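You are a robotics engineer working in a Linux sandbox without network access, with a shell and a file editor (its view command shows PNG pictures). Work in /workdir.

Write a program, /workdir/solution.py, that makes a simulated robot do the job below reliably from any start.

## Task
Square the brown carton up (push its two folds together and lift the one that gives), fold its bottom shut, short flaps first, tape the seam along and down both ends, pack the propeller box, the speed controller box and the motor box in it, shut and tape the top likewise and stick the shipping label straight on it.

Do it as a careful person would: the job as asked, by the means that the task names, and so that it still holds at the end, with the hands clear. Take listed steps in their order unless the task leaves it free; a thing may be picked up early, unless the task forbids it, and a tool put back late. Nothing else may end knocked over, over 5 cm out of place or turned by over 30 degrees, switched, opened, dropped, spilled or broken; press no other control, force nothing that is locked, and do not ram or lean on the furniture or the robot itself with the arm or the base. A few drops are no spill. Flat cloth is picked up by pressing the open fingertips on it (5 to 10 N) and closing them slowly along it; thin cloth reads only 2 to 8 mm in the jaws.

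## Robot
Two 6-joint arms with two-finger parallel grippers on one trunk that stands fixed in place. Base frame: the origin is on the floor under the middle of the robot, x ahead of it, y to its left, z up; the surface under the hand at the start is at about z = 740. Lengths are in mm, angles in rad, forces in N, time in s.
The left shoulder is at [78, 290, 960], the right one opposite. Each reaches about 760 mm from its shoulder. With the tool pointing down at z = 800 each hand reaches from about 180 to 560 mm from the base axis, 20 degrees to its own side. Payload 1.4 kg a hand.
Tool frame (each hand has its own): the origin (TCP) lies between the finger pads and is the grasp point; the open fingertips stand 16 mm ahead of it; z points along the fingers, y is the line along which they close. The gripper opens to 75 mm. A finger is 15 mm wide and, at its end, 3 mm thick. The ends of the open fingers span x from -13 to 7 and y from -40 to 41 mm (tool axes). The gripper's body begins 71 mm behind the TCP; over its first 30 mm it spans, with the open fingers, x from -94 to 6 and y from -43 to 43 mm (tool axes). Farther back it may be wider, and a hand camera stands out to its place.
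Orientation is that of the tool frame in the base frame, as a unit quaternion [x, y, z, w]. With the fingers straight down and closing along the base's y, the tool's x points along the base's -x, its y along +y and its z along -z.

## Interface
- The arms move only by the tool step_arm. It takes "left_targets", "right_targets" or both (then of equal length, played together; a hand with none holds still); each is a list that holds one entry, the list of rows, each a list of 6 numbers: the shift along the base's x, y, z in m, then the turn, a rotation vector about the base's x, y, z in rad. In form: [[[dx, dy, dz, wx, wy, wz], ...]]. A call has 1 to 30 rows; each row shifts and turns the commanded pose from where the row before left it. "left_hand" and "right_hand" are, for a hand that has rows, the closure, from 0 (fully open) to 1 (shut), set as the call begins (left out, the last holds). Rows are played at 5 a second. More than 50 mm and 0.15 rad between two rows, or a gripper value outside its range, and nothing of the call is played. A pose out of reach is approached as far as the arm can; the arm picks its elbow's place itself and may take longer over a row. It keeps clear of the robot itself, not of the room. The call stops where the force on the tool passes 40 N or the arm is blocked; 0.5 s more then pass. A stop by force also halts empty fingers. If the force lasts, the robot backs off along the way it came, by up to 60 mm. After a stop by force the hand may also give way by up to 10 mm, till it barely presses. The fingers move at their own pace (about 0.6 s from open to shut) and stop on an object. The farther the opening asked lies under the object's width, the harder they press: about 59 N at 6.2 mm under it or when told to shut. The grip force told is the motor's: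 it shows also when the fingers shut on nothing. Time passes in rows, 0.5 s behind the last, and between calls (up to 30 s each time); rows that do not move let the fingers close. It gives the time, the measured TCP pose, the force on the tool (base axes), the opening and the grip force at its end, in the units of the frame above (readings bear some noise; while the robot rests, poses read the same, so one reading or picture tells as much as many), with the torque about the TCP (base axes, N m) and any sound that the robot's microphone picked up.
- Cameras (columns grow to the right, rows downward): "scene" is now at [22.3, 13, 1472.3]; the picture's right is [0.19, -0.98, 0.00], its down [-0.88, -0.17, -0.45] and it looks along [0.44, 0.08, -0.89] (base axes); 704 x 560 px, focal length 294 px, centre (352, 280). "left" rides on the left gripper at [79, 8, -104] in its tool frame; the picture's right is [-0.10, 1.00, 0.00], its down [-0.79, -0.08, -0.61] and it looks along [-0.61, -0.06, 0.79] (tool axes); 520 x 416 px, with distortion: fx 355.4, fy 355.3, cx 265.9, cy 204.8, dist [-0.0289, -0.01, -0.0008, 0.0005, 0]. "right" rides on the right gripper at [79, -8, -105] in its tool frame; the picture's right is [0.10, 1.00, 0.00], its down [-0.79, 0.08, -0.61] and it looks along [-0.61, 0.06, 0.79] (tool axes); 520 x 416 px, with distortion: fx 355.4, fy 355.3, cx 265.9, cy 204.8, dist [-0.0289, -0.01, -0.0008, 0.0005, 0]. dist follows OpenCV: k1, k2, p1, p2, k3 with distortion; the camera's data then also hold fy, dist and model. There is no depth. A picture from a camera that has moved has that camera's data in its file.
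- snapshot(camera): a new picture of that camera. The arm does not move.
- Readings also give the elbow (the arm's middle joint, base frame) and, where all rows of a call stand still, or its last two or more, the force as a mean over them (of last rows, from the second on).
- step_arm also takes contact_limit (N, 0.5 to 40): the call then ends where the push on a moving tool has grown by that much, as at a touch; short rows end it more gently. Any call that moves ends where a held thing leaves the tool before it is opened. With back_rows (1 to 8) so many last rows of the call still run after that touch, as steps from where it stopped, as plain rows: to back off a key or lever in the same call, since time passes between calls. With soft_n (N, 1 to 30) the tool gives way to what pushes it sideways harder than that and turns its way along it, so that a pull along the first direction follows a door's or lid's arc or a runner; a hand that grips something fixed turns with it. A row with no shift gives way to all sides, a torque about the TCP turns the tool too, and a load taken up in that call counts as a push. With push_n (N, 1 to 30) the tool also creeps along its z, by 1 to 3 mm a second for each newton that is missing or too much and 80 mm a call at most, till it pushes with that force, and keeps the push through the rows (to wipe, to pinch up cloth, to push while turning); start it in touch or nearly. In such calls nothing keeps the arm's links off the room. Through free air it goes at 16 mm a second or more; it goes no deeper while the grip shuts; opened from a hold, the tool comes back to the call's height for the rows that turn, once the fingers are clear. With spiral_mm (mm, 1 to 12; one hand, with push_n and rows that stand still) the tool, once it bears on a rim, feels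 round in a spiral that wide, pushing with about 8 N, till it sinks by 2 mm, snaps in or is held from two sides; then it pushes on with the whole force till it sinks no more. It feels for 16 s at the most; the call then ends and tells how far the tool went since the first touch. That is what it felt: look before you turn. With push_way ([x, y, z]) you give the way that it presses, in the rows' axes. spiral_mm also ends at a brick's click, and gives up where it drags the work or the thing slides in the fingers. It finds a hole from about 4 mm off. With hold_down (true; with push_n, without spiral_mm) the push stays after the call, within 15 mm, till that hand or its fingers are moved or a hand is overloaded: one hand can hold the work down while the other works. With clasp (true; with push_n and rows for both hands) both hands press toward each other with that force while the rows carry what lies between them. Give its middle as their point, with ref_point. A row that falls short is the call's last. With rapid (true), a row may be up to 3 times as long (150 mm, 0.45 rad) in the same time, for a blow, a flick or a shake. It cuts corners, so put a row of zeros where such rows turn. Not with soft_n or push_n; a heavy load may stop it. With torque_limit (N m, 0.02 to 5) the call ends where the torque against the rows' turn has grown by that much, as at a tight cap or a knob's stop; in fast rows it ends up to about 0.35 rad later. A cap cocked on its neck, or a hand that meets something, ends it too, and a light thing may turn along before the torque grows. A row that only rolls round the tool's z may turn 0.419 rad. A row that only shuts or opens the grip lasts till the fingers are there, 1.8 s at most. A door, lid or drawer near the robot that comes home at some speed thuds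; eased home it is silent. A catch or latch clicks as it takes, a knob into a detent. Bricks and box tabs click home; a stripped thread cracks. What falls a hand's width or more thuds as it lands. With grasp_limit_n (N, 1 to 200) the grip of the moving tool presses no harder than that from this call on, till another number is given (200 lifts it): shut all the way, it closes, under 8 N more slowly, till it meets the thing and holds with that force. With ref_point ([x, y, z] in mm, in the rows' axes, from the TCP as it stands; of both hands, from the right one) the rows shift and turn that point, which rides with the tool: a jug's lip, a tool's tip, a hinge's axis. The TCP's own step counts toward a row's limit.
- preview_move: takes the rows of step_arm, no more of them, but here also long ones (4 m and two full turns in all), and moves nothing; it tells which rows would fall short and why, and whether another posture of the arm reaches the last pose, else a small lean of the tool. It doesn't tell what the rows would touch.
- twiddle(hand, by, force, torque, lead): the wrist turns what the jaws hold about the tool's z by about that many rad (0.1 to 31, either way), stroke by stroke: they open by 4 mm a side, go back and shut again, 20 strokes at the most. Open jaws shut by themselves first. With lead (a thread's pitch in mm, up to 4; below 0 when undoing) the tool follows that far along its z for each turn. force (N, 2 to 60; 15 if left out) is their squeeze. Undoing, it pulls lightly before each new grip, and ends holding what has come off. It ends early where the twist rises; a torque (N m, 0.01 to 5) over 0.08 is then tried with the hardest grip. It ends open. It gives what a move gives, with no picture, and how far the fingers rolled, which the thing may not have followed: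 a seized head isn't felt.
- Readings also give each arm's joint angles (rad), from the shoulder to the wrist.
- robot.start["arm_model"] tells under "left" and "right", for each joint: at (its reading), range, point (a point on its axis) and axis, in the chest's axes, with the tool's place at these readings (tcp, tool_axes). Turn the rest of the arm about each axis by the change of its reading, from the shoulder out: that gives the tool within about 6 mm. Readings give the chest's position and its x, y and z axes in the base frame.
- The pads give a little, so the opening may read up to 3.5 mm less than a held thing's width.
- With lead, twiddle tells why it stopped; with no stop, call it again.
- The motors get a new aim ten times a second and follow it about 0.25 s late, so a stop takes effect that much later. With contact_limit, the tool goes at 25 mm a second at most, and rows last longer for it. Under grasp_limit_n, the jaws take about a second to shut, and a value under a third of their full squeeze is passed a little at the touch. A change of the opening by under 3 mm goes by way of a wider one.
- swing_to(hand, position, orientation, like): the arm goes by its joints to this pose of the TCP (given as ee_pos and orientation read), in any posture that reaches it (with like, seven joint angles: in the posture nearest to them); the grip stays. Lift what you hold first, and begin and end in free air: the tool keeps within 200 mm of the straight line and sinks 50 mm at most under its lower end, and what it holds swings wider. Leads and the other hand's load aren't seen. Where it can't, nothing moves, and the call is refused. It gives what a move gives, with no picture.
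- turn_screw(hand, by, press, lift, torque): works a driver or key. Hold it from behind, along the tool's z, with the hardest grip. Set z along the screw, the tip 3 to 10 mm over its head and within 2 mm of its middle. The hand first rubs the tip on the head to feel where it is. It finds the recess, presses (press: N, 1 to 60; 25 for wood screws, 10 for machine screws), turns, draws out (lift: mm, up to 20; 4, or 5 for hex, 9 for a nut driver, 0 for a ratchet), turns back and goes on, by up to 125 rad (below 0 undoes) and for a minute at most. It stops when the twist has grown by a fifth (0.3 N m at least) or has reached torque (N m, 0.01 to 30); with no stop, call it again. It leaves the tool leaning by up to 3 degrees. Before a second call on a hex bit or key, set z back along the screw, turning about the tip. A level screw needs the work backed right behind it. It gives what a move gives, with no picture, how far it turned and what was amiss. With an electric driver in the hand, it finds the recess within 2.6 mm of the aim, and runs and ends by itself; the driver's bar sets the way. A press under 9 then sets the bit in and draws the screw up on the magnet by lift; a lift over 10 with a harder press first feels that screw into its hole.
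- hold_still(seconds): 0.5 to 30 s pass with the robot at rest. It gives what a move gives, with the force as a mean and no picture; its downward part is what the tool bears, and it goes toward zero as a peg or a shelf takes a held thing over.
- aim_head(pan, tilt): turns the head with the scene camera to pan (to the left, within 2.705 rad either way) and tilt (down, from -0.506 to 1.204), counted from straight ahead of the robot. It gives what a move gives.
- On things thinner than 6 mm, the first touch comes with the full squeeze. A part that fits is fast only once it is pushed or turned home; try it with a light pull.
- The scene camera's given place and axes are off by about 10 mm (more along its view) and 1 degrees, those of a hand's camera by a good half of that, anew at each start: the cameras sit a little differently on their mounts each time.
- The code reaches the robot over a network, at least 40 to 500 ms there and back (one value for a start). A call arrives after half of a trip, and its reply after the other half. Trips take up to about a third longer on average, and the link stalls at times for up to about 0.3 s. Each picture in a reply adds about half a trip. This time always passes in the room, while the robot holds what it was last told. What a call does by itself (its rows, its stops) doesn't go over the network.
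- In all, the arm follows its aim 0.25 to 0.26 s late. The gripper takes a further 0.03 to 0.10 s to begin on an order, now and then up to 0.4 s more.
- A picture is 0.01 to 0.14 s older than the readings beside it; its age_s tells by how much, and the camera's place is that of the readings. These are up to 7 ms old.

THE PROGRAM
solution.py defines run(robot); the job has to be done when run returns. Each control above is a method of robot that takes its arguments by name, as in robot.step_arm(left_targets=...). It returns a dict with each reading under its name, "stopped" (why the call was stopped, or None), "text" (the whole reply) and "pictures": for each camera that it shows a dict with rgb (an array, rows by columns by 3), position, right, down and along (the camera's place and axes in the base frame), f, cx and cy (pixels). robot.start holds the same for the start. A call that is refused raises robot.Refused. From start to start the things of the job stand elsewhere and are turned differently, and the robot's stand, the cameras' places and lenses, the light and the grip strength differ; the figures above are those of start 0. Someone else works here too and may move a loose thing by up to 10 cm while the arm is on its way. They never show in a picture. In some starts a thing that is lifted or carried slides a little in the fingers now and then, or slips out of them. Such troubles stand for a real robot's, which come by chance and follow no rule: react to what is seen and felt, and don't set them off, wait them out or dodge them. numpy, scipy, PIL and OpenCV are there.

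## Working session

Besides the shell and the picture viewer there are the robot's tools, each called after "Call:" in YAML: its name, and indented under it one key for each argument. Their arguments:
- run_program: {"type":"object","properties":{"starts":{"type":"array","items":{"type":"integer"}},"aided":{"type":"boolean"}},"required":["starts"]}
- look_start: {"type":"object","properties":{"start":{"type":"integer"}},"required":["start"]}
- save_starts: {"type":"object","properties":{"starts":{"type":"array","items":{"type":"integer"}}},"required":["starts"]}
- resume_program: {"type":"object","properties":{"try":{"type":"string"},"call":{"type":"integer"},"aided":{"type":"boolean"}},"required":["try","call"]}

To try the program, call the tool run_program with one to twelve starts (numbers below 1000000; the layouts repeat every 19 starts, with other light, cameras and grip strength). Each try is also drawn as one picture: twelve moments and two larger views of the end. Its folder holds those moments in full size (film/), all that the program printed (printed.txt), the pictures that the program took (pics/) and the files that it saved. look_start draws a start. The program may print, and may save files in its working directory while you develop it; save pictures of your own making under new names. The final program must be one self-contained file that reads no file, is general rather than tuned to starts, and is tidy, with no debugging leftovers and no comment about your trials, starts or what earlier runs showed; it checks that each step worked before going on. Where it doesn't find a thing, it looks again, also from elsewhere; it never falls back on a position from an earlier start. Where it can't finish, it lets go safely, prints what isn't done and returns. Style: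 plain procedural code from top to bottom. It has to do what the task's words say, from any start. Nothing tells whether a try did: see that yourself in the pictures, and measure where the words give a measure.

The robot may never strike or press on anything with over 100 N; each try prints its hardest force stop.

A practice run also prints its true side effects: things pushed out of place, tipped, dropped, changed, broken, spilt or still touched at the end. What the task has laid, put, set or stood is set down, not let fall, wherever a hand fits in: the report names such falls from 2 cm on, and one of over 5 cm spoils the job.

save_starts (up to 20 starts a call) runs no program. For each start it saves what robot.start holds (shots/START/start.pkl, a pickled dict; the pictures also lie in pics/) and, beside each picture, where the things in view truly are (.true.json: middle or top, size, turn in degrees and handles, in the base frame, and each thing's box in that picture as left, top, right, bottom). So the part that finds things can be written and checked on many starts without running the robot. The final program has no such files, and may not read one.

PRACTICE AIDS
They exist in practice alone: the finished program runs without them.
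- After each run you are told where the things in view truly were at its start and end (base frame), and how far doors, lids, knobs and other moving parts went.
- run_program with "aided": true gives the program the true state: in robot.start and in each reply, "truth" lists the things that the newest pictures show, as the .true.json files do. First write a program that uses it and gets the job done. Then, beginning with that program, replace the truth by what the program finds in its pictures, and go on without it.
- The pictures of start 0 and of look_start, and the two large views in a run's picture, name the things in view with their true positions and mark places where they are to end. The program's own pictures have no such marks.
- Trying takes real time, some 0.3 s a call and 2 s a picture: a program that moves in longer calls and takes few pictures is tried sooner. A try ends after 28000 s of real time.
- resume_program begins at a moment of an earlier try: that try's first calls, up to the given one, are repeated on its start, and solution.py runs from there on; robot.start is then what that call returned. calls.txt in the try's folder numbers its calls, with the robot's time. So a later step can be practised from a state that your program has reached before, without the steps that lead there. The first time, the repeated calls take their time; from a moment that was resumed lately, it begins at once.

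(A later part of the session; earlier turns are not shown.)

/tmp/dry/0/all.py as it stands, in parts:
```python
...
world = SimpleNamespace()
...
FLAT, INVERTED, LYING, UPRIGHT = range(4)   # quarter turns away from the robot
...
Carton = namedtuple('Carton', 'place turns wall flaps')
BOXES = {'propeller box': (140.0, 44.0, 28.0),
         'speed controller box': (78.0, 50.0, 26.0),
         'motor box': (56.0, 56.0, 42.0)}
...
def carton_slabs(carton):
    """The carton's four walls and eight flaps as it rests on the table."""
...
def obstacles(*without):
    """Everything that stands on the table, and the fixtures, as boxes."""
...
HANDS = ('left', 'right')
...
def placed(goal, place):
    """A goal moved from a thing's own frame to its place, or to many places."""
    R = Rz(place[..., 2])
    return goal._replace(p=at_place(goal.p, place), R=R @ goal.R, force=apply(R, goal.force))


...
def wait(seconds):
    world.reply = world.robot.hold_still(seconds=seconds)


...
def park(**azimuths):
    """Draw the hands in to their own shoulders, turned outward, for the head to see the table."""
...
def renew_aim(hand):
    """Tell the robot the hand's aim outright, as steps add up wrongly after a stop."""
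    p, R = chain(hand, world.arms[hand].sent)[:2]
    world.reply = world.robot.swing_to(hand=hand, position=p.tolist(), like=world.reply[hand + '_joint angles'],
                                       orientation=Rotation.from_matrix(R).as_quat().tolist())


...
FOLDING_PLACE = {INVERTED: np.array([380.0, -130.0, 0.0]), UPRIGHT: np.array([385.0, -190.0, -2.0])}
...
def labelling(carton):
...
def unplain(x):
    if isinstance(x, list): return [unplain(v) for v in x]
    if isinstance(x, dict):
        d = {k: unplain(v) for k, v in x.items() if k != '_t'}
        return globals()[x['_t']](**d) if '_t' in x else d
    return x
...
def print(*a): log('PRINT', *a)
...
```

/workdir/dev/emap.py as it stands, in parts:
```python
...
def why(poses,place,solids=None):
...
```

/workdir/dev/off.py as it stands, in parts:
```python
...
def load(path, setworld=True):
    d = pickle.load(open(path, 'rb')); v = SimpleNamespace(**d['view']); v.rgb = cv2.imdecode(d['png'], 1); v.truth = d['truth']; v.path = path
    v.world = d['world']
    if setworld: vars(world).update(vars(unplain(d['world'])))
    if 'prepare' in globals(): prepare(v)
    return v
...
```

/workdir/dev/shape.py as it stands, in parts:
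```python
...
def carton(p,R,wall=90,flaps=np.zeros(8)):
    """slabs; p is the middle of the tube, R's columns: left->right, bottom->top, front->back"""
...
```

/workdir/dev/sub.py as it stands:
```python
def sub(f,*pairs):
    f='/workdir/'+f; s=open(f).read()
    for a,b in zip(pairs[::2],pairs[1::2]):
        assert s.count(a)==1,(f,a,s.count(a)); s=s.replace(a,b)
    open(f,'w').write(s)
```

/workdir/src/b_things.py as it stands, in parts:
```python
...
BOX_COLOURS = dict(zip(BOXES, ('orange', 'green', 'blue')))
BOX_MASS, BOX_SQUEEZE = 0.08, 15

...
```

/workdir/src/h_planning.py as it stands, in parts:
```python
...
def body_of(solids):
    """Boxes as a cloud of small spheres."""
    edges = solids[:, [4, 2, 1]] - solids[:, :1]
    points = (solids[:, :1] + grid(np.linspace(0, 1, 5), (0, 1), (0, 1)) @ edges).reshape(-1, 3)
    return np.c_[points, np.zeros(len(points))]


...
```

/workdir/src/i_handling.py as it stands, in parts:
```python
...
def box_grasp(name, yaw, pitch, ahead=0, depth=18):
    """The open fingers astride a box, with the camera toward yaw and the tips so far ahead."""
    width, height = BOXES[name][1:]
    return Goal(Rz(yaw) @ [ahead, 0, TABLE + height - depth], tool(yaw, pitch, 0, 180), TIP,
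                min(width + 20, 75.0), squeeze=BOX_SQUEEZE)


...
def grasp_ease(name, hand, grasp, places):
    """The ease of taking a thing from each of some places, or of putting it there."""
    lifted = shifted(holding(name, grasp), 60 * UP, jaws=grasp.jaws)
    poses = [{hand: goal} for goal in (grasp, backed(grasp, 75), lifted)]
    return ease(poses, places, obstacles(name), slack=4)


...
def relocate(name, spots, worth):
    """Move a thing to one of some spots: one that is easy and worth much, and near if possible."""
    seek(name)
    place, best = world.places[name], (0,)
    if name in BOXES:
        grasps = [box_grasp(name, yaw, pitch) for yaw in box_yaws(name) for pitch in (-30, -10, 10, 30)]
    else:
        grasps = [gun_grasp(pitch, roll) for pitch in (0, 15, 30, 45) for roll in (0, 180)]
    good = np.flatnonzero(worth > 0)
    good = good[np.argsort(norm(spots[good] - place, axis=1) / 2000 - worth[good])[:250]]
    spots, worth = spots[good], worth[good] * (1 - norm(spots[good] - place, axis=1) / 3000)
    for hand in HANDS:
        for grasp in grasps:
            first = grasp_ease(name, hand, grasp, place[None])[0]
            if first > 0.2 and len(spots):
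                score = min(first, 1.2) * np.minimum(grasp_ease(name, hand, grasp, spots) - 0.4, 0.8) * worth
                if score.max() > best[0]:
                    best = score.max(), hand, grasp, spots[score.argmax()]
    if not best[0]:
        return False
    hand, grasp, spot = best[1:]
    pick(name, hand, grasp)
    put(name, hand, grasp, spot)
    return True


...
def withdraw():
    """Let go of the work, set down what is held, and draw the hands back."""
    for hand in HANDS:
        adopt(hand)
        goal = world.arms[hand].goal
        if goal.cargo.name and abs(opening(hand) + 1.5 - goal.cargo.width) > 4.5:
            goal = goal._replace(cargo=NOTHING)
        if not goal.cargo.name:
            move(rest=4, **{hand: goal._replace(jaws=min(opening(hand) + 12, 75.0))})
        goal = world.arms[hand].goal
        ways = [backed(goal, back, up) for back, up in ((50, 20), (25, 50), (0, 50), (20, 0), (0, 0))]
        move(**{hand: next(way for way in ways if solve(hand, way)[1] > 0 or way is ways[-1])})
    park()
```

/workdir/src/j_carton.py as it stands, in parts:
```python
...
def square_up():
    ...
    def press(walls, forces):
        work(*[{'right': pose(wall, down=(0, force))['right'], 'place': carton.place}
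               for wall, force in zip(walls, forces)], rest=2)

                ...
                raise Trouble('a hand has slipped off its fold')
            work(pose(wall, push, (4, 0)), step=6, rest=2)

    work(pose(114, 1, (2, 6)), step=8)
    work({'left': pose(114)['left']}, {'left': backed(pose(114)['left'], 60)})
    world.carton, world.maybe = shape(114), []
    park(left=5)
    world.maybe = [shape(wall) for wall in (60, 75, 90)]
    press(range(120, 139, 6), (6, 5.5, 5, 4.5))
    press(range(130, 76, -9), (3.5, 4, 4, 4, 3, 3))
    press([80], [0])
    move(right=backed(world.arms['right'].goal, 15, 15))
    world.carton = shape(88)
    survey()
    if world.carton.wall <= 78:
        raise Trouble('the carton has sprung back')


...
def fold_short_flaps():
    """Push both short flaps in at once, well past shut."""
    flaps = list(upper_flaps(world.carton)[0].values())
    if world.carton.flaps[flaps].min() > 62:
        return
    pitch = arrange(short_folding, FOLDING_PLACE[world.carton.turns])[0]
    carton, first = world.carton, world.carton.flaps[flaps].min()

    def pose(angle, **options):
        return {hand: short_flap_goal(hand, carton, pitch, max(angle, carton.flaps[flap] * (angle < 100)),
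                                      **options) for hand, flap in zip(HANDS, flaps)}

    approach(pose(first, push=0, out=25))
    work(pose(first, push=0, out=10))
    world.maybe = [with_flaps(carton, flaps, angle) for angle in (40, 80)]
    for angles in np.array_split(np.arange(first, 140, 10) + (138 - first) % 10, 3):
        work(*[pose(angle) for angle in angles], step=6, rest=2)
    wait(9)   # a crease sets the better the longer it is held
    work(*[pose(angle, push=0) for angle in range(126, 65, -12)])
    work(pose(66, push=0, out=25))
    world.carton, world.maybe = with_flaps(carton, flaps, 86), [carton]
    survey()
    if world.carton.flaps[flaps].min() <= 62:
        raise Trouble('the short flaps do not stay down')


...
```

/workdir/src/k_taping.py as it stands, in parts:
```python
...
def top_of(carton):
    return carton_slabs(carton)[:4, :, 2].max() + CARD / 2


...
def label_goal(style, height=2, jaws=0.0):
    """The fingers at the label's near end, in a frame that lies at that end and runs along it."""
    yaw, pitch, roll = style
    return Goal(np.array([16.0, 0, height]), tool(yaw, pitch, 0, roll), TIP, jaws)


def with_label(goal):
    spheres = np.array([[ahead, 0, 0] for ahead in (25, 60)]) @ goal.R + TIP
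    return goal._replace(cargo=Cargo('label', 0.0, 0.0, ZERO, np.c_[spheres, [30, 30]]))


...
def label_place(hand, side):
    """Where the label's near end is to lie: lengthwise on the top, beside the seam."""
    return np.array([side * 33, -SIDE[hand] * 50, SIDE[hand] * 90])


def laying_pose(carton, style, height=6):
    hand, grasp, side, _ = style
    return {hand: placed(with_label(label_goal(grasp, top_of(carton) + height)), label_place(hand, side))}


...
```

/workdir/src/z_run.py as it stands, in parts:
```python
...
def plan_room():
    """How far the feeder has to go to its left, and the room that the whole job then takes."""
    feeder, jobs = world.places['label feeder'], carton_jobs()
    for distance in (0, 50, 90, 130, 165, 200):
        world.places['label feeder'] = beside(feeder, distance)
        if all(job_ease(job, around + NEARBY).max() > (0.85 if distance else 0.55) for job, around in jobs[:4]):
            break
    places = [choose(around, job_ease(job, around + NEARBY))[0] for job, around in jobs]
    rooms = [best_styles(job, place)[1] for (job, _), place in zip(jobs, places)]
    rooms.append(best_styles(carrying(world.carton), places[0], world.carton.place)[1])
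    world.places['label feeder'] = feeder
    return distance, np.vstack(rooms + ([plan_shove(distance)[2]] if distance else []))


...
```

```bash
cd /workdir; python3 - <<'E'
exec(open('dev/sub.py').read())
sub('src/z_run.py','''    world.places['label feeder'] = feeder
    return distance''','''    packed = Carton(FOLDING_PLACE[UPRIGHT], UPRIGHT, 90.0, np.zeros(8))
    rooms.append(body_of(carton_slabs(packed)) + [0, 0, 0, 65])
    world.places['label feeder'] = feeder
    return distance''')
sub('src/i_handling.py','''        grasps = [box_grasp(name, yaw, pitch) for yaw in box_yaws(name) for pitch in (-30, -10, 10, 30)]
''','''        grasps = [box_grasp(name, yaw, pitch, ahead) for ahead in (0, 20 - BOXES[name][0] / 2)
                  for yaw in box_yaws(name) for pitch in (0, -15, 15, -30, 30)]
''')
E
cat > /tmp/w9.py <<'E'
exec(open('/workdir/dev/off.py').read()); exec(open('/workdir/dev/emap.py').read()); exec(open('/workdir/dev/top.py').read())
import builtins; print=builtins.print
L=pickle.load(open('/workdir/dev/layouts.pkl','rb'))
for s in (0,3,4,6,7,9,10,11,14):
    pl=L[s][0]; o='%2d'%s
    for name in list(BOXES)[:2]:
        o+=' | %s'%pl[name].round(0)
        grasps = [box_grasp(name, yaw, pitch, ahead) for ahead in (0, 20 - BOXES[name][0] / 2) for yaw in box_yaws(name) for pitch in (0, -15, 15, -30, 30)]
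        world.places=dict(pl); world.carton=None
        o+=' '+','.join('%.1f'%max(-.1,max(grasp_ease(name,h,g,pl[name][None])[0] for g in grasps)) for h in HANDS)
    print(o)
vars(world).update(vars(unplain(pickle.load(open('/tmp/dry/0/world.pkl','rb')))))
print(world.carton, world.places)
job=labelling(world.carton)
for st,poses in list(job[0].items())[:8]:
    print(st); why(poses,world.carton.place,obstacles('carton'))
E
time python3 /tmp/w9.py; cat dev/e23.py
```

```text
 0 | [365. 155. -93.] 1.4,-0.1 | [222. 278.   2.] 0.9,-0.1
 3 | [486.  44. 111.] 0.3,0.5 | [393. 200. -30.] 1.4,-0.1
 4 | [349. 124.  92.] 1.4,1.4 | [263.  57.   8.] 0.9,0.6
 6 | [ 245.  144. -178.] 0.5,0.5 | [414. 236.  -4.] 1.4,-0.1
 7 | [365.   5. -93.] 0.9,0.9 | [335. 151. 175.] 1.4,1.4
 9 | [362. 176. -31.] 1.4,-0.1 | [236. 198. 112.] 0.8,0.6
10 | [369.  12. -87.] 0.2,0.8 | [240. 165.  73.] 1.4,0.8
11 | [499. 305.   0.] 1.4,-0.1 | [380. 321.  89.] 0.6,-0.1
14 | [496.  69.  72.] 0.8,-0.1 | [389. 152.  54.] 1.4,1.4
Carton(place=array([ 432., -160.,   37.]), turns=3, wall=88, flaps=array([90., 86., 90., 86., 90., 86., 90., 86.])) {'label feeder': array([501., 200.,   0.]), 'leaflet': array([ 602.5, -150. ,    0. ]), 'tape gun': array([ 350., -695.,   10.])}
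('left', (0, 60, -90), 1, (150, 25))
0 l m0.48 J6 0.48 aimJ6 0.48 gap 92(#27) aimfix 92 self 230 | r m0.52 J4 0.52 aimJ4 0.52 gap 150(#38) aimfix 148 self 198 | arms -33 49
1 l m0.48 J6 0.48 aimJ6 0.48 gap 132(#36) aimfix 132 self 233
2 r m0.52 J4 0.52 aimJ4 0.52 gap 162(#38) aimfix 162 self 198
3 l m0.47 J6 0.47 aimJ6 0.47 gap 95(#27) aimfix 95 self 206
('left', (0, 60, -90), 1, (-150, 25))
0 l m0.48 J6 0.48 aimJ6 0.48 gap 92(#27) aimfix 92 self 230 | r m-0.46 J6 -0.46 aimJ6 -0.46 gap 92(#21) aimfix 119 self 149 | arms -33 51
1 l m0.48 J6 0.48 aimJ6 0.48 gap 132(#36) aimfix 132 self 233
2 r m-0.32 J6 -0.32 aimJ6 -0.32 gap 134(#38) aimfix 134 self 144
3 l m0.47 J6 0.47 aimJ6 0.47 gap 95(#27) aimfix 95 self 206
('left', (0, 60, -90), 1, (-100, 25))
0 l m0.48 J6 0.48 aimJ6 0.48 gap 92(#27) aimfix 92 self 230 | r m-0.96 J6 -0.96 aimJ6 -0.96 gap 101(#21) aimfix 107 self 129 | arms -33 41
1 l m0.48 J6 0.48 aimJ6 0.48 gap 132(#36) aimfix 132 self 233
2 r m-1.08 J6 -1.08 aimJ6 -1.08 gap 118(#38) aimfix 118 self 115
3 l m0.47 J6 0.47 aimJ6 0.47 gap 95(#27) aimfix 95 self 206
('left', (0, 60, -90), 1, (100, 25))
0 l m0.48 J6 0.48 aimJ6 0.48 gap 92(#27) aimfix 92 self 230 | r m0.90 J4 0.98 aimJ4 0.95 gap 161(#1) aimfix 163 self 214 | arms -33 40
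1 l m0.48 J6 0.48 aimJ6 0.48 gap 132(#36) aimfix 132 self 233
2 r m0.90 J4 0.90 aimJ4 0.90 gap 173(#38) aimfix 173 self 193
3 l m0.47 J6 0.47 aimJ6 0.47 gap 95(#27) aimfix 95 self 206
('left', (0, 60, -90), -1, (150, 25))
0 l m0.56 J6 0.56 aimJ6 0.56 gap 61(#27) aimfix 61 self 231 | r m0.54 J6 0.54 aimJ6 0.54 gap 167(#38) aimfix 166 self 199 | arms -33 50
1 l m0.56 J6 0.56 aimJ6 0.56 gap 104(#12) aimfix 104 self 234
2 r m0.59 J4 0.59 aimJ4 0.59 gap 177(#38) aimfix 177 self 196
3 l m0.57 J6 0.57 aimJ6 0.57 gap 56(#12) aimfix 56 self 208
('left', (0, 60, -90), -1, (-150, 25))
0 l m0.56 J6 0.56 aimJ6 0.56 gap 61(#27) aimfix 61 self 231 | r m-0.52 J6 -0.52 aimJ6 -0.52 gap 134(#21) aimfix 146 self 173 | arms -33 52
1 l m0.56 J6 0.56 aimJ6 0.56 gap 104(#12) aimfix 104 self 234
2 r m-0.36 J6 -0.36 aimJ6 -0.36 gap 160(#38) aimfix 160 self 162
3 l m0.57 J6 0.57 aimJ6 0.57 gap 56(#12) aimfix 56 self 208
('left', (0, 60, -90), -1, (-100, 25))
0 l m0.56 J6 0.56 aimJ6 0.56 gap 61(#27) aimfix 61 self 231 | r m-0.92 J6 -0.92 aimJ6 -0.92 gap 143(#21) aimfix 142 self 167 | arms -33 42
1 l m0.56 J6 0.56 aimJ6 0.56 gap 104(#12) aimfix 104 self 234
2 r m-1.06 J6 -1.06 aimJ6 -1.06 gap 153(#38) aimfix 153 self 152
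3 l m0.57 J6 0.57 aimJ6 0.57 gap 56(#12) aimfix 56 self 208
('left', (0, 60, -90), -1, (100, 25))
0 l m0.56 J6 0.56 aimJ6 0.56 gap 61(#27) aimfix 61 self 231 | r m1.04 J3 1.04 aimJ4 1.02 gap 164(#21) aimfix 153 self 178 | arms -33 40
1 l m0.56 J6 0.56 aimJ6 0.56 gap 104(#12) aimfix 104 self 234
2 r m0.96 J4 0.96 aimJ4 0.96 gap 139(#21) aimfix 139 self 150
3 l m0.57 J6 0.57 aimJ6 0.57 gap 56(#12) aimfix 56 self 208
def lab(tag):
    snap('right',tag); t=S.truth.get('shipping label'); log('    L:',tag,t and {k:v for k,v in t.items() if k not in('box','name')})
def run(robot):
    begin(robot,'025',15); m=S.mem
    jgo(right=([400,-400,1000],lean(0,30)))
    E=np.array([0,0,16.]); ref('left',E); ref('right',ZERO); R=tool(0,60,0,90)
    jgo(left=([385,150,880],R),right=aimcam('right',[440,150,815],[.1,.75,-.6],330),left_hand=.6)
    go(left=[([400,150,817],),([434,150,817],)],step=8,still=3); lab('a0'); snap('left','l0')
    grip('left',1); lab('a1')
    go(left=([430,150,830],),step=4,still=2); lab('a2')
    go(left=([420,150,855],),step=6,still=2); lab('a3')
    go(left=([405,150,885],),step=6,still=2); lab('a4')
    go(left=([385,150,920],),step=6,still=2); lab('a5'); snap('left','l1')
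    c,yaw,W,L=axes(); top=c[2]+73.6; R=tool(yaw-90,60,0,90); p=np.r_[(c+35*L)[:2],top]
    jgo(right=aimcam('right',np.r_[c[:2],top+20],[.35,.6,-.6],300))
    go(left=([385,100,990],)); jgo(left=(p+[0,0,90],R),still=3); lab('b0'); snap('left','l2')
    go(left=(p+[0,0,45],),step=8,still=2); lab('b1')
    go(left=(p+[0,0,25],),step=5,still=2); lab('b2')
    go(left=(p+[0,0,6],),step=5,still=2); lab('b3'); snap('left','l3')
    ref('right',MID); R2=tool(yaw+60,25,0,0); q=np.r_[(c-25*L)[:2],top+3]
    jgo(right=(q+[0,0,40],R2),right_hand=1); lab('c0'); go(right=(q,),step=8,still=2); go(right=(q,R2,-5*UP),still=3); lab('c1')
    go(left=(p+[0,0,12],),left_hand=.8,still=3); lab('c2')
    go(left=(p+[0,0,12]+25*L,),step=4,still=2); lab('c3')
    go(left=(p+[0,0,40]+60*L,),step=8,still=2); lab('c4'); snap('left','l4')
    go(right=(q+50*L,R2,-5*UP),step=6,still=2); lab('c5'); go(right=(q+50*L,)); go(right=(q+[0,0,70],),step=8,still=2); lab('c6')
real	0m2.583s
user	0m2.696s
sys	0m0.060s
```

```bash
cd /workdir; for f in runs/043*/out.txt runs/044*/out.txt; do echo $f; grep "SEEN\|TRUE\|^STEP\|PRINT" $f | cut -c1-110 | sed -n '1,60p' | grep -A7 "STEP [12]" | grep -v "SEEN" | head -12; done | cut -c1-100 | head -90
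```

```text
runs/043_start0/out.txt
STEP 1 square the carton up cpu 16
PRINT square the carton up: stopped in row 3 (right hand): the force on the tool passed its limit at
        TRUE T0 [ 364.9 -150.     0.1] wall 2 flaps [0 0 0 0 0 0 0 0] known 11100110 res 0.7 err [-3
PRINT square the carton up: the fingers do not get round the tape gun
        TRUE T0 [ 364.9 -150.     0.1] wall 2 flaps [2 0 0 0 0 0 0 0] known 01110110 res 0.7 err [-4
PRINT square the carton up: stopped in row 3 (right hand): the force on the tool passed its limit at
runs/043_start3/out.txt
STEP 1 square the carton up cpu 18
        TRUE T0 [ 389.9 -251.1    0.5] wall 2 flaps [0 0 0 0 0 1 0 0] known 10111011 res 0.7 err [-5
        TRUE T0 [ 389.9 -251.1    0.5] wall 2 flaps [0 0 0 0 0 1 0 0] known 10111011 res 0.7 err [-5
        TRUE T0 [ 389.2 -190.2    0.3] wall 84 flaps [0 0 0 0 0 0 0 0] known 11111111 res 1.0 err [-
STEP 2 stand it on its head cpu 26
        TRUE T0 [ 430.9 -139.2   -5.5] wall 84 flaps [0 0 0 0 0 0 0 2] known 11111110 res 0.9 err [-
        TRUE T1 [391.4 -95.    5.2] wall 87 flaps [0 1 0 1 1 0 2 0] known 11111101 res 0.9 err [-0.3
runs/043_start5/out.txt
STEP 1 square the carton up cpu 15
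        TRUE T0 [ 444.2 -201.8  -29.8] wall 2 flaps [ 0 -1  0  1  0  0  0  0] known 10101110 res 1.2
        TRUE T0 [ 444.2 -201.8  -29.8] wall 2 flaps [ 0 -1  0  1  0  0  0 -1] known 10101110 res 1.4
        TRUE T0 [ 432.2 -245.1   -1.3] wall 2 flaps [ 0 -1  0  0  2  0  0 -1] known 10110110 res 1.7
--
STEP 2 stand it on its head cpu 31
        TRUE T0 [ 472.8 -166.5    3.1] wall 84 flaps [0 0 0 0 2 0 0 1] known 11110110 res 0.8 err [1
        TRUE T0 [ 471.1 -166.4    2.4] wall 84 flaps [0 0 0 0 2 0 0 1] known 11110110 res 0.6 err [1
        TRUE T0 [ 471.3 -165.2    2.5] wall 84 flaps [0 0 0 0 2 0 0 1] known 11110110 res 1.1 err [1
runs/043_start7/out.txt
STEP 1 square the carton up cpu 15
PRINT square the carton up: there is no place for the carton
        TRUE T0 [ 365. -300.    0.] wall 2 flaps [ 0 -1  0  0  0  0  0  0] known 10111011 res 0.7 er
PRINT square the carton up: there is no place for the carton
        TRUE T0 [ 365. -300.   -0.] wall 2 flaps [ 0 -1  0  0  0  0  0  0] known 10111011 res 0.8 er
PRINT square the carton up: there is no place for the carton
runs/044_start10/out.txt
STEP 1 square the carton up cpu 15
        TRUE T0 [ 337.6 -285.4   -7.3] wall 2 flaps [ 0 -1  0  0  0  0  0  0] known 10111110 res 1.0
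        TRUE T0 [ 337.6 -285.4   -7.3] wall 2 flaps [ 0 -1  0  0  0  0  0  0] known 10111110 res 1.1
        TRUE T0 [ 337.6 -285.4   -7.3] wall 2 flaps [ 0 -1  0  0  0  0  0  0] known 10111111 res 1.3
PRINT square the carton up: the fingers do not get round the speed controller box
runs/044_start11/out.txt
STEP 1 square the carton up cpu 14
        TRUE T0 [ 487.4 -194.     4.4] wall 2 flaps [0 0 0 0 0 0 0 0] known 11110110 res 0.7 err [-1
        TRUE T0 [ 487.4 -194.     4.4] wall 2 flaps [0 0 0 0 0 0 0 0] known 11110110 res 0.7 err [-1
        TRUE T0 [ 482.6 -199.8    7.3] wall 2 flaps [0 0 0 0 0 0 0 0] known 11110110 res 0.9 err [-1
--
STEP 2 stand it on its head cpu 40
        TRUE T0 [450.8 -98.4  20.1] wall 86 flaps [0 0 0 0 0 0 1 0] known 11110101 res 1.1 err [-10.
        TRUE T0 [458.3 -96.5  16. ] wall 82 flaps [2 0 0 0 0 0 1 0] known 01110101 res 0.9 err [-10.
        TRUE T0 [467.6 -94.8  11.3] wall 79 flaps [2 0 0 0 0 0 1 0] known 01110101 res 0.8 err [-10.
runs/044_start13/out.txt
runs/044_start15/out.txt
STEP 1 square the carton up cpu 17
        TRUE T0 [ 464.8 -250.     0.1] wall 2 flaps [0 0 0 0 0 0 0 0] known 11110110 res 0.7 err [ 2
        TRUE T0 [ 465.  -248.6   -0.1] wall 2 flaps [0 0 0 0 0 0 0 0] known 11111110 res 0.9 err [ 2
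        TRUE T0 [ 442.1 -276.     2.2] wall 2 flaps [0 0 0 0 0 0 0 0] known 11111110 res 1.0 err [ 1
--
STEP 2 stand it on its head cpu 34
        TRUE T0 [ 480.2 -164.     2.9] wall 85 flaps [0 0 0 0 1 0 0 2] known 11110110 res 1.0 err [ 
        TRUE T0 [ 480.4 -162.     2.5] wall 85 flaps [0 0 0 0 1 0 0 1] known 11110110 res 1.0 err [ 
        TRUE T0 [ 480.4 -162.     2.5] wall 85 flaps [0 0 0 0 1 0 0 1] known 11110010 res 1.1 err [ 
runs/044_start16/out.txt
STEP 1 square the carton up cpu 16
        TRUE T0 [ 462.5 -281.4  -18.9] wall 2 flaps [0 0 0 0 0 0 0 0] known 11110110 res 0.7 err [-1
        TRUE T0 [ 462.5 -281.4  -18.9] wall 2 flaps [ 0 -1  0  0  1  0  0  0] known 10110110 res 1.7
PRINT square the carton up: the hands do not hold the carton
        TRUE T0 [ 467.4 -267.5  -19.3] wall 2 flaps [ 0 -1  0  0  1  0  0  1] known 10110110 res 1.6
runs/044_start17/out.txt
STEP 1 square the carton up cpu 14
        TRUE T0 [ 433.5 -106.9   -2.9] wall 2 flaps [ 0 -1  0  0  0  0  0  0] known 10110011 res 0.9
PRINT square the carton up: the right hand could not follow its way
        TRUE T0 [ 433.4 -106.9   -2.8] wall 2 flaps [ 0 -1  0  0  0  0  0  0] known 10110110 res 1.8
PRINT square the carton up: the fingers have missed the motor box
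--
STEP 2 stand it on its head cpu 49
        TRUE T1 [453.1 -48.8   6.1] wall 86 flaps [0 0 0 0 2 0 0 0] known 11110101 res 0.9 err [-13.
STEP 3 fold the short bottom flaps cpu 56
        TRUE T1 [448.6 -56.6  25.9] wall 78 flaps [ -1  31 -10   8  -1  -1   0   0] known 11110101 r
STEP 4 fold the long bottom flaps cpu 58
PRINT fold the long bottom flaps: stopped in row 14 (left hand): the held thing left the tool; the c
runs/044_start8/out.txt
STEP 1 square the carton up cpu 15
        TRUE T0 [ 388.9 -132.    28.2] wall 2 flaps [0 0 0 0 0 0 0 0] known 10111011 res 0.7 err [1.
        TRUE T0 [ 388.9 -132.    28.2] wall 2 flaps [0 0 0 0 0 0 0 0] known 11100111 res 0.6 err [1.
PRINT square the carton up: stopped in row 8 (left hand): the held thing left the tool; the commande
        TRUE T0 [ 388.8 -132.1   28.2] wall 2 flaps [0 0 0 0 0 0 0 0] known 11110111 res 0.8 err [1.
--
STEP 2 stand it on its head cpu 38
        TRUE T1 [401.1 -41.1  11.6] wall 87 flaps [0 1 0 1 2 0 1 0] known 11111100 res 0.9 err [1.9 
STEP 3 fold the short bottom flaps cpu 45
        TRUE T1 [403.9 -41.   11.4] wall 87 flaps [-1 73 -1 75  0  0  2  1] known 11111110 res 0.9 e
STEP 4 fold the long bottom flaps cpu 47
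```

```bash
cd /workdir; python3 - <<'E'
exec(open('dev/sub.py').read())
sub('src/k_taping.py','''    return {hand: placed(with_label(label_goal(grasp, top_of(carton) + height)), label_place(hand, side))}
''','''    goal = label_goal(grasp, top_of(carton) + height)
    return {hand: placed(with_label(goal) if height > 20 else goal, label_place(hand, side))}
''')
sub('src/j_carton.py','''    press(range(120, 139, 6), (6, 5.5, 5, 4.5))
''','''    press(range(120, 139, 6), (6, 5.5, 5, 4.5))
    wait(2)   # a crease sets the better the longer it is held
''','''    wait(9)   # a crease sets the better the longer it is held
''','''    wait(9)
''')
sub('src/i_handling.py','''ways[-1])})
    park()''','''ways[-1])})
    park()
    for hand in HANDS:
        renew_aim(hand)''')
sub('src/b_things.py','0.08, 15','0.08, 20')
E
dev/b.sh 99; (dev/dall.sh 0 0 1 2 3 4 5 6 7 8 9 10 11 12 13 14 15 16 17 18 > /tmp/dall.txt 2>&1 &) ; sleep 1
```

```text
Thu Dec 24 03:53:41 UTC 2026
```

Call:
run_program:
  starts: [0,1,7,8]
  aided: true

```text
start 0: the program ran to its end; ended at 1138 s after 440 calls; force stops 1, the hardest at 40 N; side effects: none; picture: runs/048_start0/film.png
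truly, at the start (base frame, mm): brown carton middle [365.0, -80.0, 742.0], turned -90.0 degrees; propeller box middle [365.0, 155.0, 754.0], turned -93.0 degrees; brown carton inside top [323.0, -80.0, 813.0], turned -90.0 degrees; speed controller box middle [222.0, 278.0, 753.0], turned 2.0 degrees; motor box middle [237.0, 108.0, 761.0], turned -65.0 degrees; shipping label middle [468.0, 150.0, 815.0], turned -90.0 degrees; brown carton left bottom flap middle [285.0, -45.0, 748.0], turned to 0.0 degrees (shut 90.0, open 0.0); brown carton left wall middle [365.0, -45.0, 748.0], turned to 2.0 degrees (shut 90.0, open 0.0); brown carton front bottom flap middle [281.0, -80.0, 742.0], turned to 0.0 degrees (shut 90.0, open 0.0); brown carton left top flap middle [445.0, -45.0, 748.0], turned to 0.0 degrees (shut 90.0, open 0.0); brown carton front top flap middle [449.0, -80.0, 742.0], turned to 0.0 degrees (shut 90.0, open 0.0); brown carton back bottom flap middle [281.0, -220.0, 751.0], turned to 0.0 degrees (shut 90.0, open 0.0); brown carton back wall middle [365.0, -220.0, 751.0], turned to 178.0 degrees (shut 90.0, open 0.0); brown carton back top flap middle [449.0, -220.0, 751.0], turned to 0.0 degrees (shut 90.0, open 0.0); label feeder middle [501.0, 150.0, 777.0], turned -90.0 degrees; carton leaflet middle [699.0, -150.0, 873.0], turned -90.0 degrees
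truly, at the end (base frame, mm): brown carton middle [361.0, -158.0, 859.0], turned -38.0 degrees; propeller box middle [365.0, 155.0, 754.0], turned -93.0 degrees; brown carton inside top [406.0, -101.0, 901.0], turned -38.0 degrees; speed controller box middle [222.0, 278.0, 753.0], turned 2.0 degrees; motor box middle [237.0, 108.0, 761.0], turned -65.0 degrees; shipping label middle [468.0, 151.0, 815.0], turned -90.0 degrees; brown carton front bottom flap middle [361.0, -157.0, 943.0], turned to 0.3 degrees (shut 90.0, open 0.0); brown carton right bottom flap middle [507.0, -188.0, 939.0], turned to 1.2 degrees (shut 90.0, open 0.0); red tape gun middle [363.0, -664.0, 769.0], turned 21.0 degrees; label feeder middle [501.0, 151.0, 777.0], turned -90.0 degrees; brown carton right wall middle [507.0, -189.0, 859.0], turned to 67.0 degrees (shut 90.0, open 0.0); brown carton front top flap middle [362.0, -157.0, 775.0], turned to 0.7 degrees (shut 90.0, open 0.0); brown carton left bottom flap middle [340.0, -56.0, 939.0], turned to 0.8 degrees (shut 90.0, open 0.0); brown carton right top flap middle [507.0, -189.0, 779.0], turned to 0.0 degrees (shut 90.0, open 0.0); brown carton back bottom flap middle [486.0, -87.0, 943.0], turned to 0.0 degrees (shut 90.0, open 0.0); brown carton left wall middle [340.0, -56.0, 859.0], turned to 67.0 degrees (shut 90.0, open 0.0)
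truly, parts that move: brown carton left bottom flap turns from 90 (shut) to 0 (open) degrees: 0 at the start, 0 to 0.9 on the way, 0.8 at the end; brown carton left wall turns from 90 (shut) to 0 (open) degrees: 2 at the start, 2 to 135 on the way, 67 at the end; brown carton front bottom flap turns from 90 (shut) to 0 (open) degrees: 0 at the start, 0 to 0.3 on the way, 0.3 at the end; brown carton left top flap turns from 90 (shut) to 0 (open) degrees: 0 at the start, -0.2 to 2.9 on the way, -0.2 at the end; brown carton front top flap turns from 90 (shut) to 0 (open) degrees: 0 at the start, 0 to 12.3 on the way, 0.7 at the end; brown carton back bottom flap turns from 90 (shut) to 0 (open) degrees: 0 at the start, 0 to 0 on the way, 0 at the end; brown carton back wall turns from 90 (shut) to 0 (open) degrees: 178 at the start, 45 to 178 on the way, 113 at the end; brown carton back top flap turns from 90 (shut) to 0 (open) degrees: 0 at the start, 0 to 0.8 on the way, 0.8 at the end

start 1: the program ran to its end; ended at 1386 s after 612 calls; force stops 0; side effects: none; picture: runs/048_start1/film.png
truly, at the start (base frame, mm): brown carton middle [496.0, -140.0, 742.0], turned -93.0 degrees; propeller box middle [469.0, 75.0, 754.0], turned -103.0 degrees; brown carton inside top [454.0, -138.0, 813.0], turned -93.0 degrees; speed controller box middle [396.0, 284.0, 753.0], turned 81.0 degrees; motor box middle [327.0, 28.0, 761.0], turned -6.0 degrees; shipping label middle [550.0, 207.0, 815.0], turned -93.0 degrees; brown carton back bottom flap middle [404.0, -275.0, 751.0], turned to 0.0 degrees (shut 90.0, open 0.0); brown carton front bottom flap middle [412.0, -136.0, 742.0], turned to 0.0 degrees (shut 90.0, open 0.0); brown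 carton left bottom flap middle [418.0, -101.0, 748.0], turned to 0.0 degrees (shut 90.0, open 0.0); brown carton back wall middle [488.0, -280.0, 751.0], turned to 178.0 degrees (shut 90.0, open 0.0); brown carton left wall middle [498.0, -105.0, 748.0], turned to 2.0 degrees (shut 90.0, open 0.0); brown carton back top flap middle [572.0, -285.0, 751.0], turned to 0.0 degrees (shut 90.0, open 0.0); brown carton front top flap middle [580.0, -145.0, 742.0], turned to 0.0 degrees (shut 90.0, open 0.0); brown carton left top flap middle [578.0, -110.0, 748.0], turned to 0.0 degrees (shut 90.0, open 0.0); label feeder middle [583.0, 205.0, 777.0], turned -93.0 degrees; red tape gun middle [538.0, -473.0, 769.0], turned -13.0 degrees
truly, at the end (base frame, mm): brown carton middle [520.0, -308.0, 790.0], turned -71.0 degrees; propeller box middle [496.0, -314.0, 761.0], turned -71.0 degrees; speed controller box middle [433.0, -276.0, 760.0], turned 109.0 degrees; motor box middle [452.0, -342.0, 766.0], turned -71.0 degrees; shipping label middle [550.0, 207.0, 815.0], turned -93.0 degrees; brown carton back top flap middle [386.0, -357.0, 874.0], turned to 1.3 degrees (shut 90.0, open 0.0); brown carton back wall middle [385.0, -357.0, 790.0], turned to 91.2 degrees (shut 90.0, open 0.0); brown carton right top flap middle [475.0, -400.0, 838.0], turned to 84.0 degrees (shut 90.0, open 0.0); brown carton left top flap middle [420.0, -236.0, 870.0], turned to 8.9 degrees (shut 90.0, open 0.0); brown carton right wall middle [487.0, -434.0, 790.0], turned to 88.8 degrees (shut 90.0, open 0.0); brown carton front top flap middle [521.0, -308.0, 874.0], turned to -0.7 degrees (shut 90.0, open 0.0); brown carton right bottom flap middle [475.0, -400.0, 746.0], turned to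 89.7 degrees (shut 90.0, open 0.0); brown carton left wall middle [418.0, -231.0, 790.0], turned to 88.8 degrees (shut 90.0, open 0.0); label feeder middle [583.0, 205.0, 777.0], turned -93.0 degrees; red tape gun middle [451.0, -693.0, 769.0], turned 10.0 degrees
truly, parts that move: brown carton back bottom flap turns from 90 (shut) to 0 (open) degrees: 0 at the start, 0 to 90.2 on the way, 89.8 at the end; brown carton front bottom flap turns from 90 (shut) to 0 (open) degrees: 0 at the start, 0 to 90.4 on the way, 90.1 at the end; brown carton left bottom flap turns from 90 (shut) to 0 (open) degrees: 0 at the start, 0 to 145.2 on the way, 89.7 at the end; brown carton back wall turns from 90 (shut) to 0 (open) degrees: 178 at the start, 45 to 178 on the way, 91.2 at the end; brown carton left wall turns from 90 (shut) to 0 (open) degrees: 2 at the start, 2 to 135 on the way, 88.8 at the end; brown carton back top flap turns from 90 (shut) to 0 (open) degrees: 0 at the start, -1.4 to 3.2 on the way, 1.3 at the end; brown carton front top flap turns from 90 (shut) to 0 (open) degrees: 0 at the start, -2.6 to 3.8 on the way, -0.7 at the end; brown carton left top flap turns from 90 (shut) to 0 (open) degrees: 0 at the start, -0.1 to 23 on the way, 8.9 at the end

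start 7: the program ran to its end; ended at 2158 s after 917 calls; force stops 1, the hardest at 40 N; side effects: none; picture: runs/048_start7/film.png
truly, at the start (base frame, mm): brown carton middle [365.0, -230.0, 742.0], turned -90.0 degrees; propeller box middle [365.0, 5.0, 754.0], turned -93.0 degrees; brown carton inside top [323.0, -230.0, 813.0], turned -90.0 degrees; speed controller box middle [335.0, 151.0, 753.0], turned 175.0 degrees; motor box middle [234.0, -67.0, 761.0], turned 27.0 degrees; shipping label middle [468.0, 0.0, 815.0], turned -90.0 degrees; brown carton left bottom flap middle [285.0, -195.0, 748.0], turned to 0.0 degrees (shut 90.0, open 0.0); brown carton front bottom flap middle [281.0, -230.0, 742.0], turned to 0.0 degrees (shut 90.0, open 0.0); brown carton left wall middle [365.0, -195.0, 748.0], turned to 2.0 degrees (shut 90.0, open 0.0); brown carton back bottom flap middle [281.0, -370.0, 751.0], turned to 0.0 degrees (shut 90.0, open 0.0); brown carton back wall middle [365.0, -370.0, 751.0], turned to 178.0 degrees (shut 90.0, open 0.0); brown carton left top flap middle [445.0, -195.0, 748.0], turned to 0.0 degrees (shut 90.0, open 0.0); brown carton front top flap middle [449.0, -230.0, 742.0], turned to 0.0 degrees (shut 90.0, open 0.0); brown carton back top flap middle [449.0, -370.0, 751.0], turned to 0.0 degrees (shut 90.0, open 0.0); label feeder middle [501.0, 0.0, 777.0], turned -90.0 degrees; red tape gun middle [389.0, -591.0, 769.0], turned 10.0 degrees
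truly, at the end (base frame, mm): brown carton middle [447.0, -129.0, 885.0], turned -98.0 degrees; propeller box middle [530.0, 270.0, 754.0], turned -2.0 degrees; speed controller box middle [335.0, 151.0, 753.0], turned 175.0 degrees; motor box middle [260.0, 233.0, 761.0], turned 60.0 degrees; shipping label middle [479.0, 138.0, 815.0], turned -96.0 degrees; brown carton right top flap middle [353.0, -223.0, 814.0], turned to 0.0 degrees (shut 90.0, open 0.0); brown carton right wall middle [432.0, -235.0, 813.0], turned to 89.9 degrees (shut 90.0, open 0.0); red tape gun middle [359.0, -666.0, 769.0], turned 19.0 degrees; brown carton front top flap middle [364.0, -117.0, 885.0], turned to 0.3 degrees (shut 90.0, open 0.0); brown carton right bottom flap middle [481.0, -206.0, 814.0], turned to 89.6 degrees (shut 90.0, open 0.0); label feeder middle [511.0, 134.0, 777.0], turned -96.0 degrees; brown carton front bottom flap middle [495.0, -136.0, 850.0], turned to 89.4 degrees (shut 90.0, open 0.0); brown carton left top flap middle [383.0, -12.0, 813.0], turned to 0.7 degrees (shut 90.0, open 0.0); brown carton back top flap middle [364.0, -117.0, 742.0], turned to 0.9 degrees (shut 90.0, open 0.0); brown carton left wall middle [462.0, -23.0, 813.0], turned to 89.9 degrees (shut 90.0, open 0.0); brown carton back wall middle [447.0, -129.0, 742.0], turned to 90.1 degrees (shut 90.0, open 0.0)
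truly, parts that move: brown carton left bottom flap turns from 90 (shut) to 0 (open) degrees: 0 at the start, 0 to 140.9 on the way, 89.6 at the end; brown carton front bottom flap turns from 90 (shut) to 0 (open) degrees: 0 at the start, -6.7 to 90.4 on the way, 89.4 at the end; brown carton left wall turns from 90 (shut) to 0 (open) degrees: 2 at the start, 2 to 135 on the way, 89.9 at the end; brown carton back bottom flap turns from 90 (shut) to 0 (open) degrees: 0 at the start, -8.7 to 90.3 on the way, 90.1 at the end; brown carton back wall turns from 90 (shut) to 0 (open) degrees: 178 at the start, 45 to 178 on the way, 90.1 at the end; brown carton left top flap turns from 90 (shut) to 0 (open) degrees: 0 at the start, 0 to 2 on the way, 0.7 at the end; brown carton front top flap turns from 90 (shut) to 0 (open) degrees: 0 at the start, -6.9 to 2.1 on the way, 0.3 at the end; brown carton back top flap turns from 90 (shut) to 0 (open) degrees: 0 at the start, 0 to 8.4 on the way, 0.9 at the end

start 8: the program ran to its end; ended at 1348 s after 583 calls; force stops 0; side effects: none; picture: runs/048_start8/film.png
truly, at the start (base frame, mm): brown carton middle [356.0, -70.0, 742.0], turned -62.0 degrees; propeller box middle [415.0, 168.0, 754.0], turned -102.0 degrees; brown carton inside top [319.0, -90.0, 813.0], turned -62.0 degrees; speed controller box middle [304.0, 232.0, 753.0], turned -63.0 degrees; motor box middle [303.0, 137.0, 761.0], turned -79.0 degrees; shipping label middle [542.0, 168.0, 815.0], turned -112.0 degrees; brown carton left bottom flap middle [269.0, -77.0, 748.0], turned to 0.0 degrees (shut 90.0, open 0.0); brown carton front bottom flap middle [282.0, -110.0, 742.0], turned to 0.0 degrees (shut 90.0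, open 0.0); brown carton left wall middle [339.0, -39.0, 748.0], turned to 2.0 degrees (shut 90.0, open 0.0); brown carton left top flap middle [409.0, -2.0, 748.0], turned to 0.0 degrees (shut 90.0, open 0.0); label feeder middle [572.0, 156.0, 777.0], turned -112.0 degrees; brown carton back bottom flap middle [348.0, -233.0, 751.0], turned to 0.0 degrees (shut 90.0, open 0.0); brown carton front top flap middle [430.0, -31.0, 742.0], turned to 0.0 degrees (shut 90.0, open 0.0); brown carton back wall middle [422.0, -194.0, 751.0], turned to 178.0 degrees (shut 90.0, open 0.0); brown carton back top flap middle [496.0, -154.0, 751.0], turned to 0.0 degrees (shut 90.0, open 0.0)
truly, at the end (base frame, mm): brown carton middle [515.0, -349.0, 790.0], turned -74.0 degrees; propeller box middle [437.0, -375.0, 761.0], turned 107.0 degrees; motor box middle [487.0, -367.0, 766.0], turned -164.0 degrees; shipping label middle [542.0, 168.0, 815.0], turned -112.0 degrees; brown carton back top flap middle [380.0, -395.0, 874.0], turned to 1.2 degrees (shut 90.0, open 0.0); brown carton back wall middle [379.0, -395.0, 790.0], turned to 92.6 degrees (shut 90.0, open 0.0); brown carton right top flap middle [466.0, -441.0, 838.0], turned to 83.7 degrees (shut 90.0, open 0.0); brown carton left top flap middle [419.0, -275.0, 870.0], turned to 8.9 degrees (shut 90.0, open 0.0); brown carton front top flap middle [516.0, -349.0, 874.0], turned to -0.2 degrees (shut 90.0, open 0.0); brown carton left wall middle [417.0, -270.0, 790.0], turned to 87.4 degrees (shut 90.0, open 0.0); brown carton right bottom flap middle [466.0, -441.0, 746.0], turned to 89.7 degrees (shut 90.0, open 0.0); brown carton left bottom flap middle [429.0, -304.0, 746.0], turned to 89.7 degrees (shut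 90.0, open 0.0); brown carton front bottom flap middle [481.0, -359.0, 742.0], turned to 89.8 degrees (shut 90.0, open 0.0); red tape gun middle [380.0, -689.0, 769.0], turned 9.0 degrees; label feeder middle [572.0, 156.0, 777.0], turned -112.0 degrees
truly, parts that move: brown carton left bottom flap turns from 90 (shut) to 0 (open) degrees: 0 at the start, 0 to 141 on the way, 89.7 at the end; brown carton front bottom flap turns from 90 (shut) to 0 (open) degrees: 0 at the start, 0 to 90.3 on the way, 89.8 at the end; brown carton left wall turns from 90 (shut) to 0 (open) degrees: 2 at the start, 2 to 135 on the way, 87.4 at the end; brown carton left top flap turns from 90 (shut) to 0 (open) degrees: 0 at the start, 0 to 23.2 on the way, 8.9 at the end; brown carton back bottom flap turns from 90 (shut) to 0 (open) degrees: 0 at the start, 0 to 90.3 on the way, 89.4 at the end; brown carton front top flap turns from 90 (shut) to 0 (open) degrees: 0 at the start, -2 to 2.6 on the way, -0.2 at the end; brown carton back wall turns from 90 (shut) to 0 (open) degrees: 178 at the start, 45 to 178 on the way, 92.6 at the end; brown carton back top flap turns from 90 (shut) to 0 (open) degrees: 0 at the start, -0.1 to 3.5 on the way, 1.2 at the end
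```

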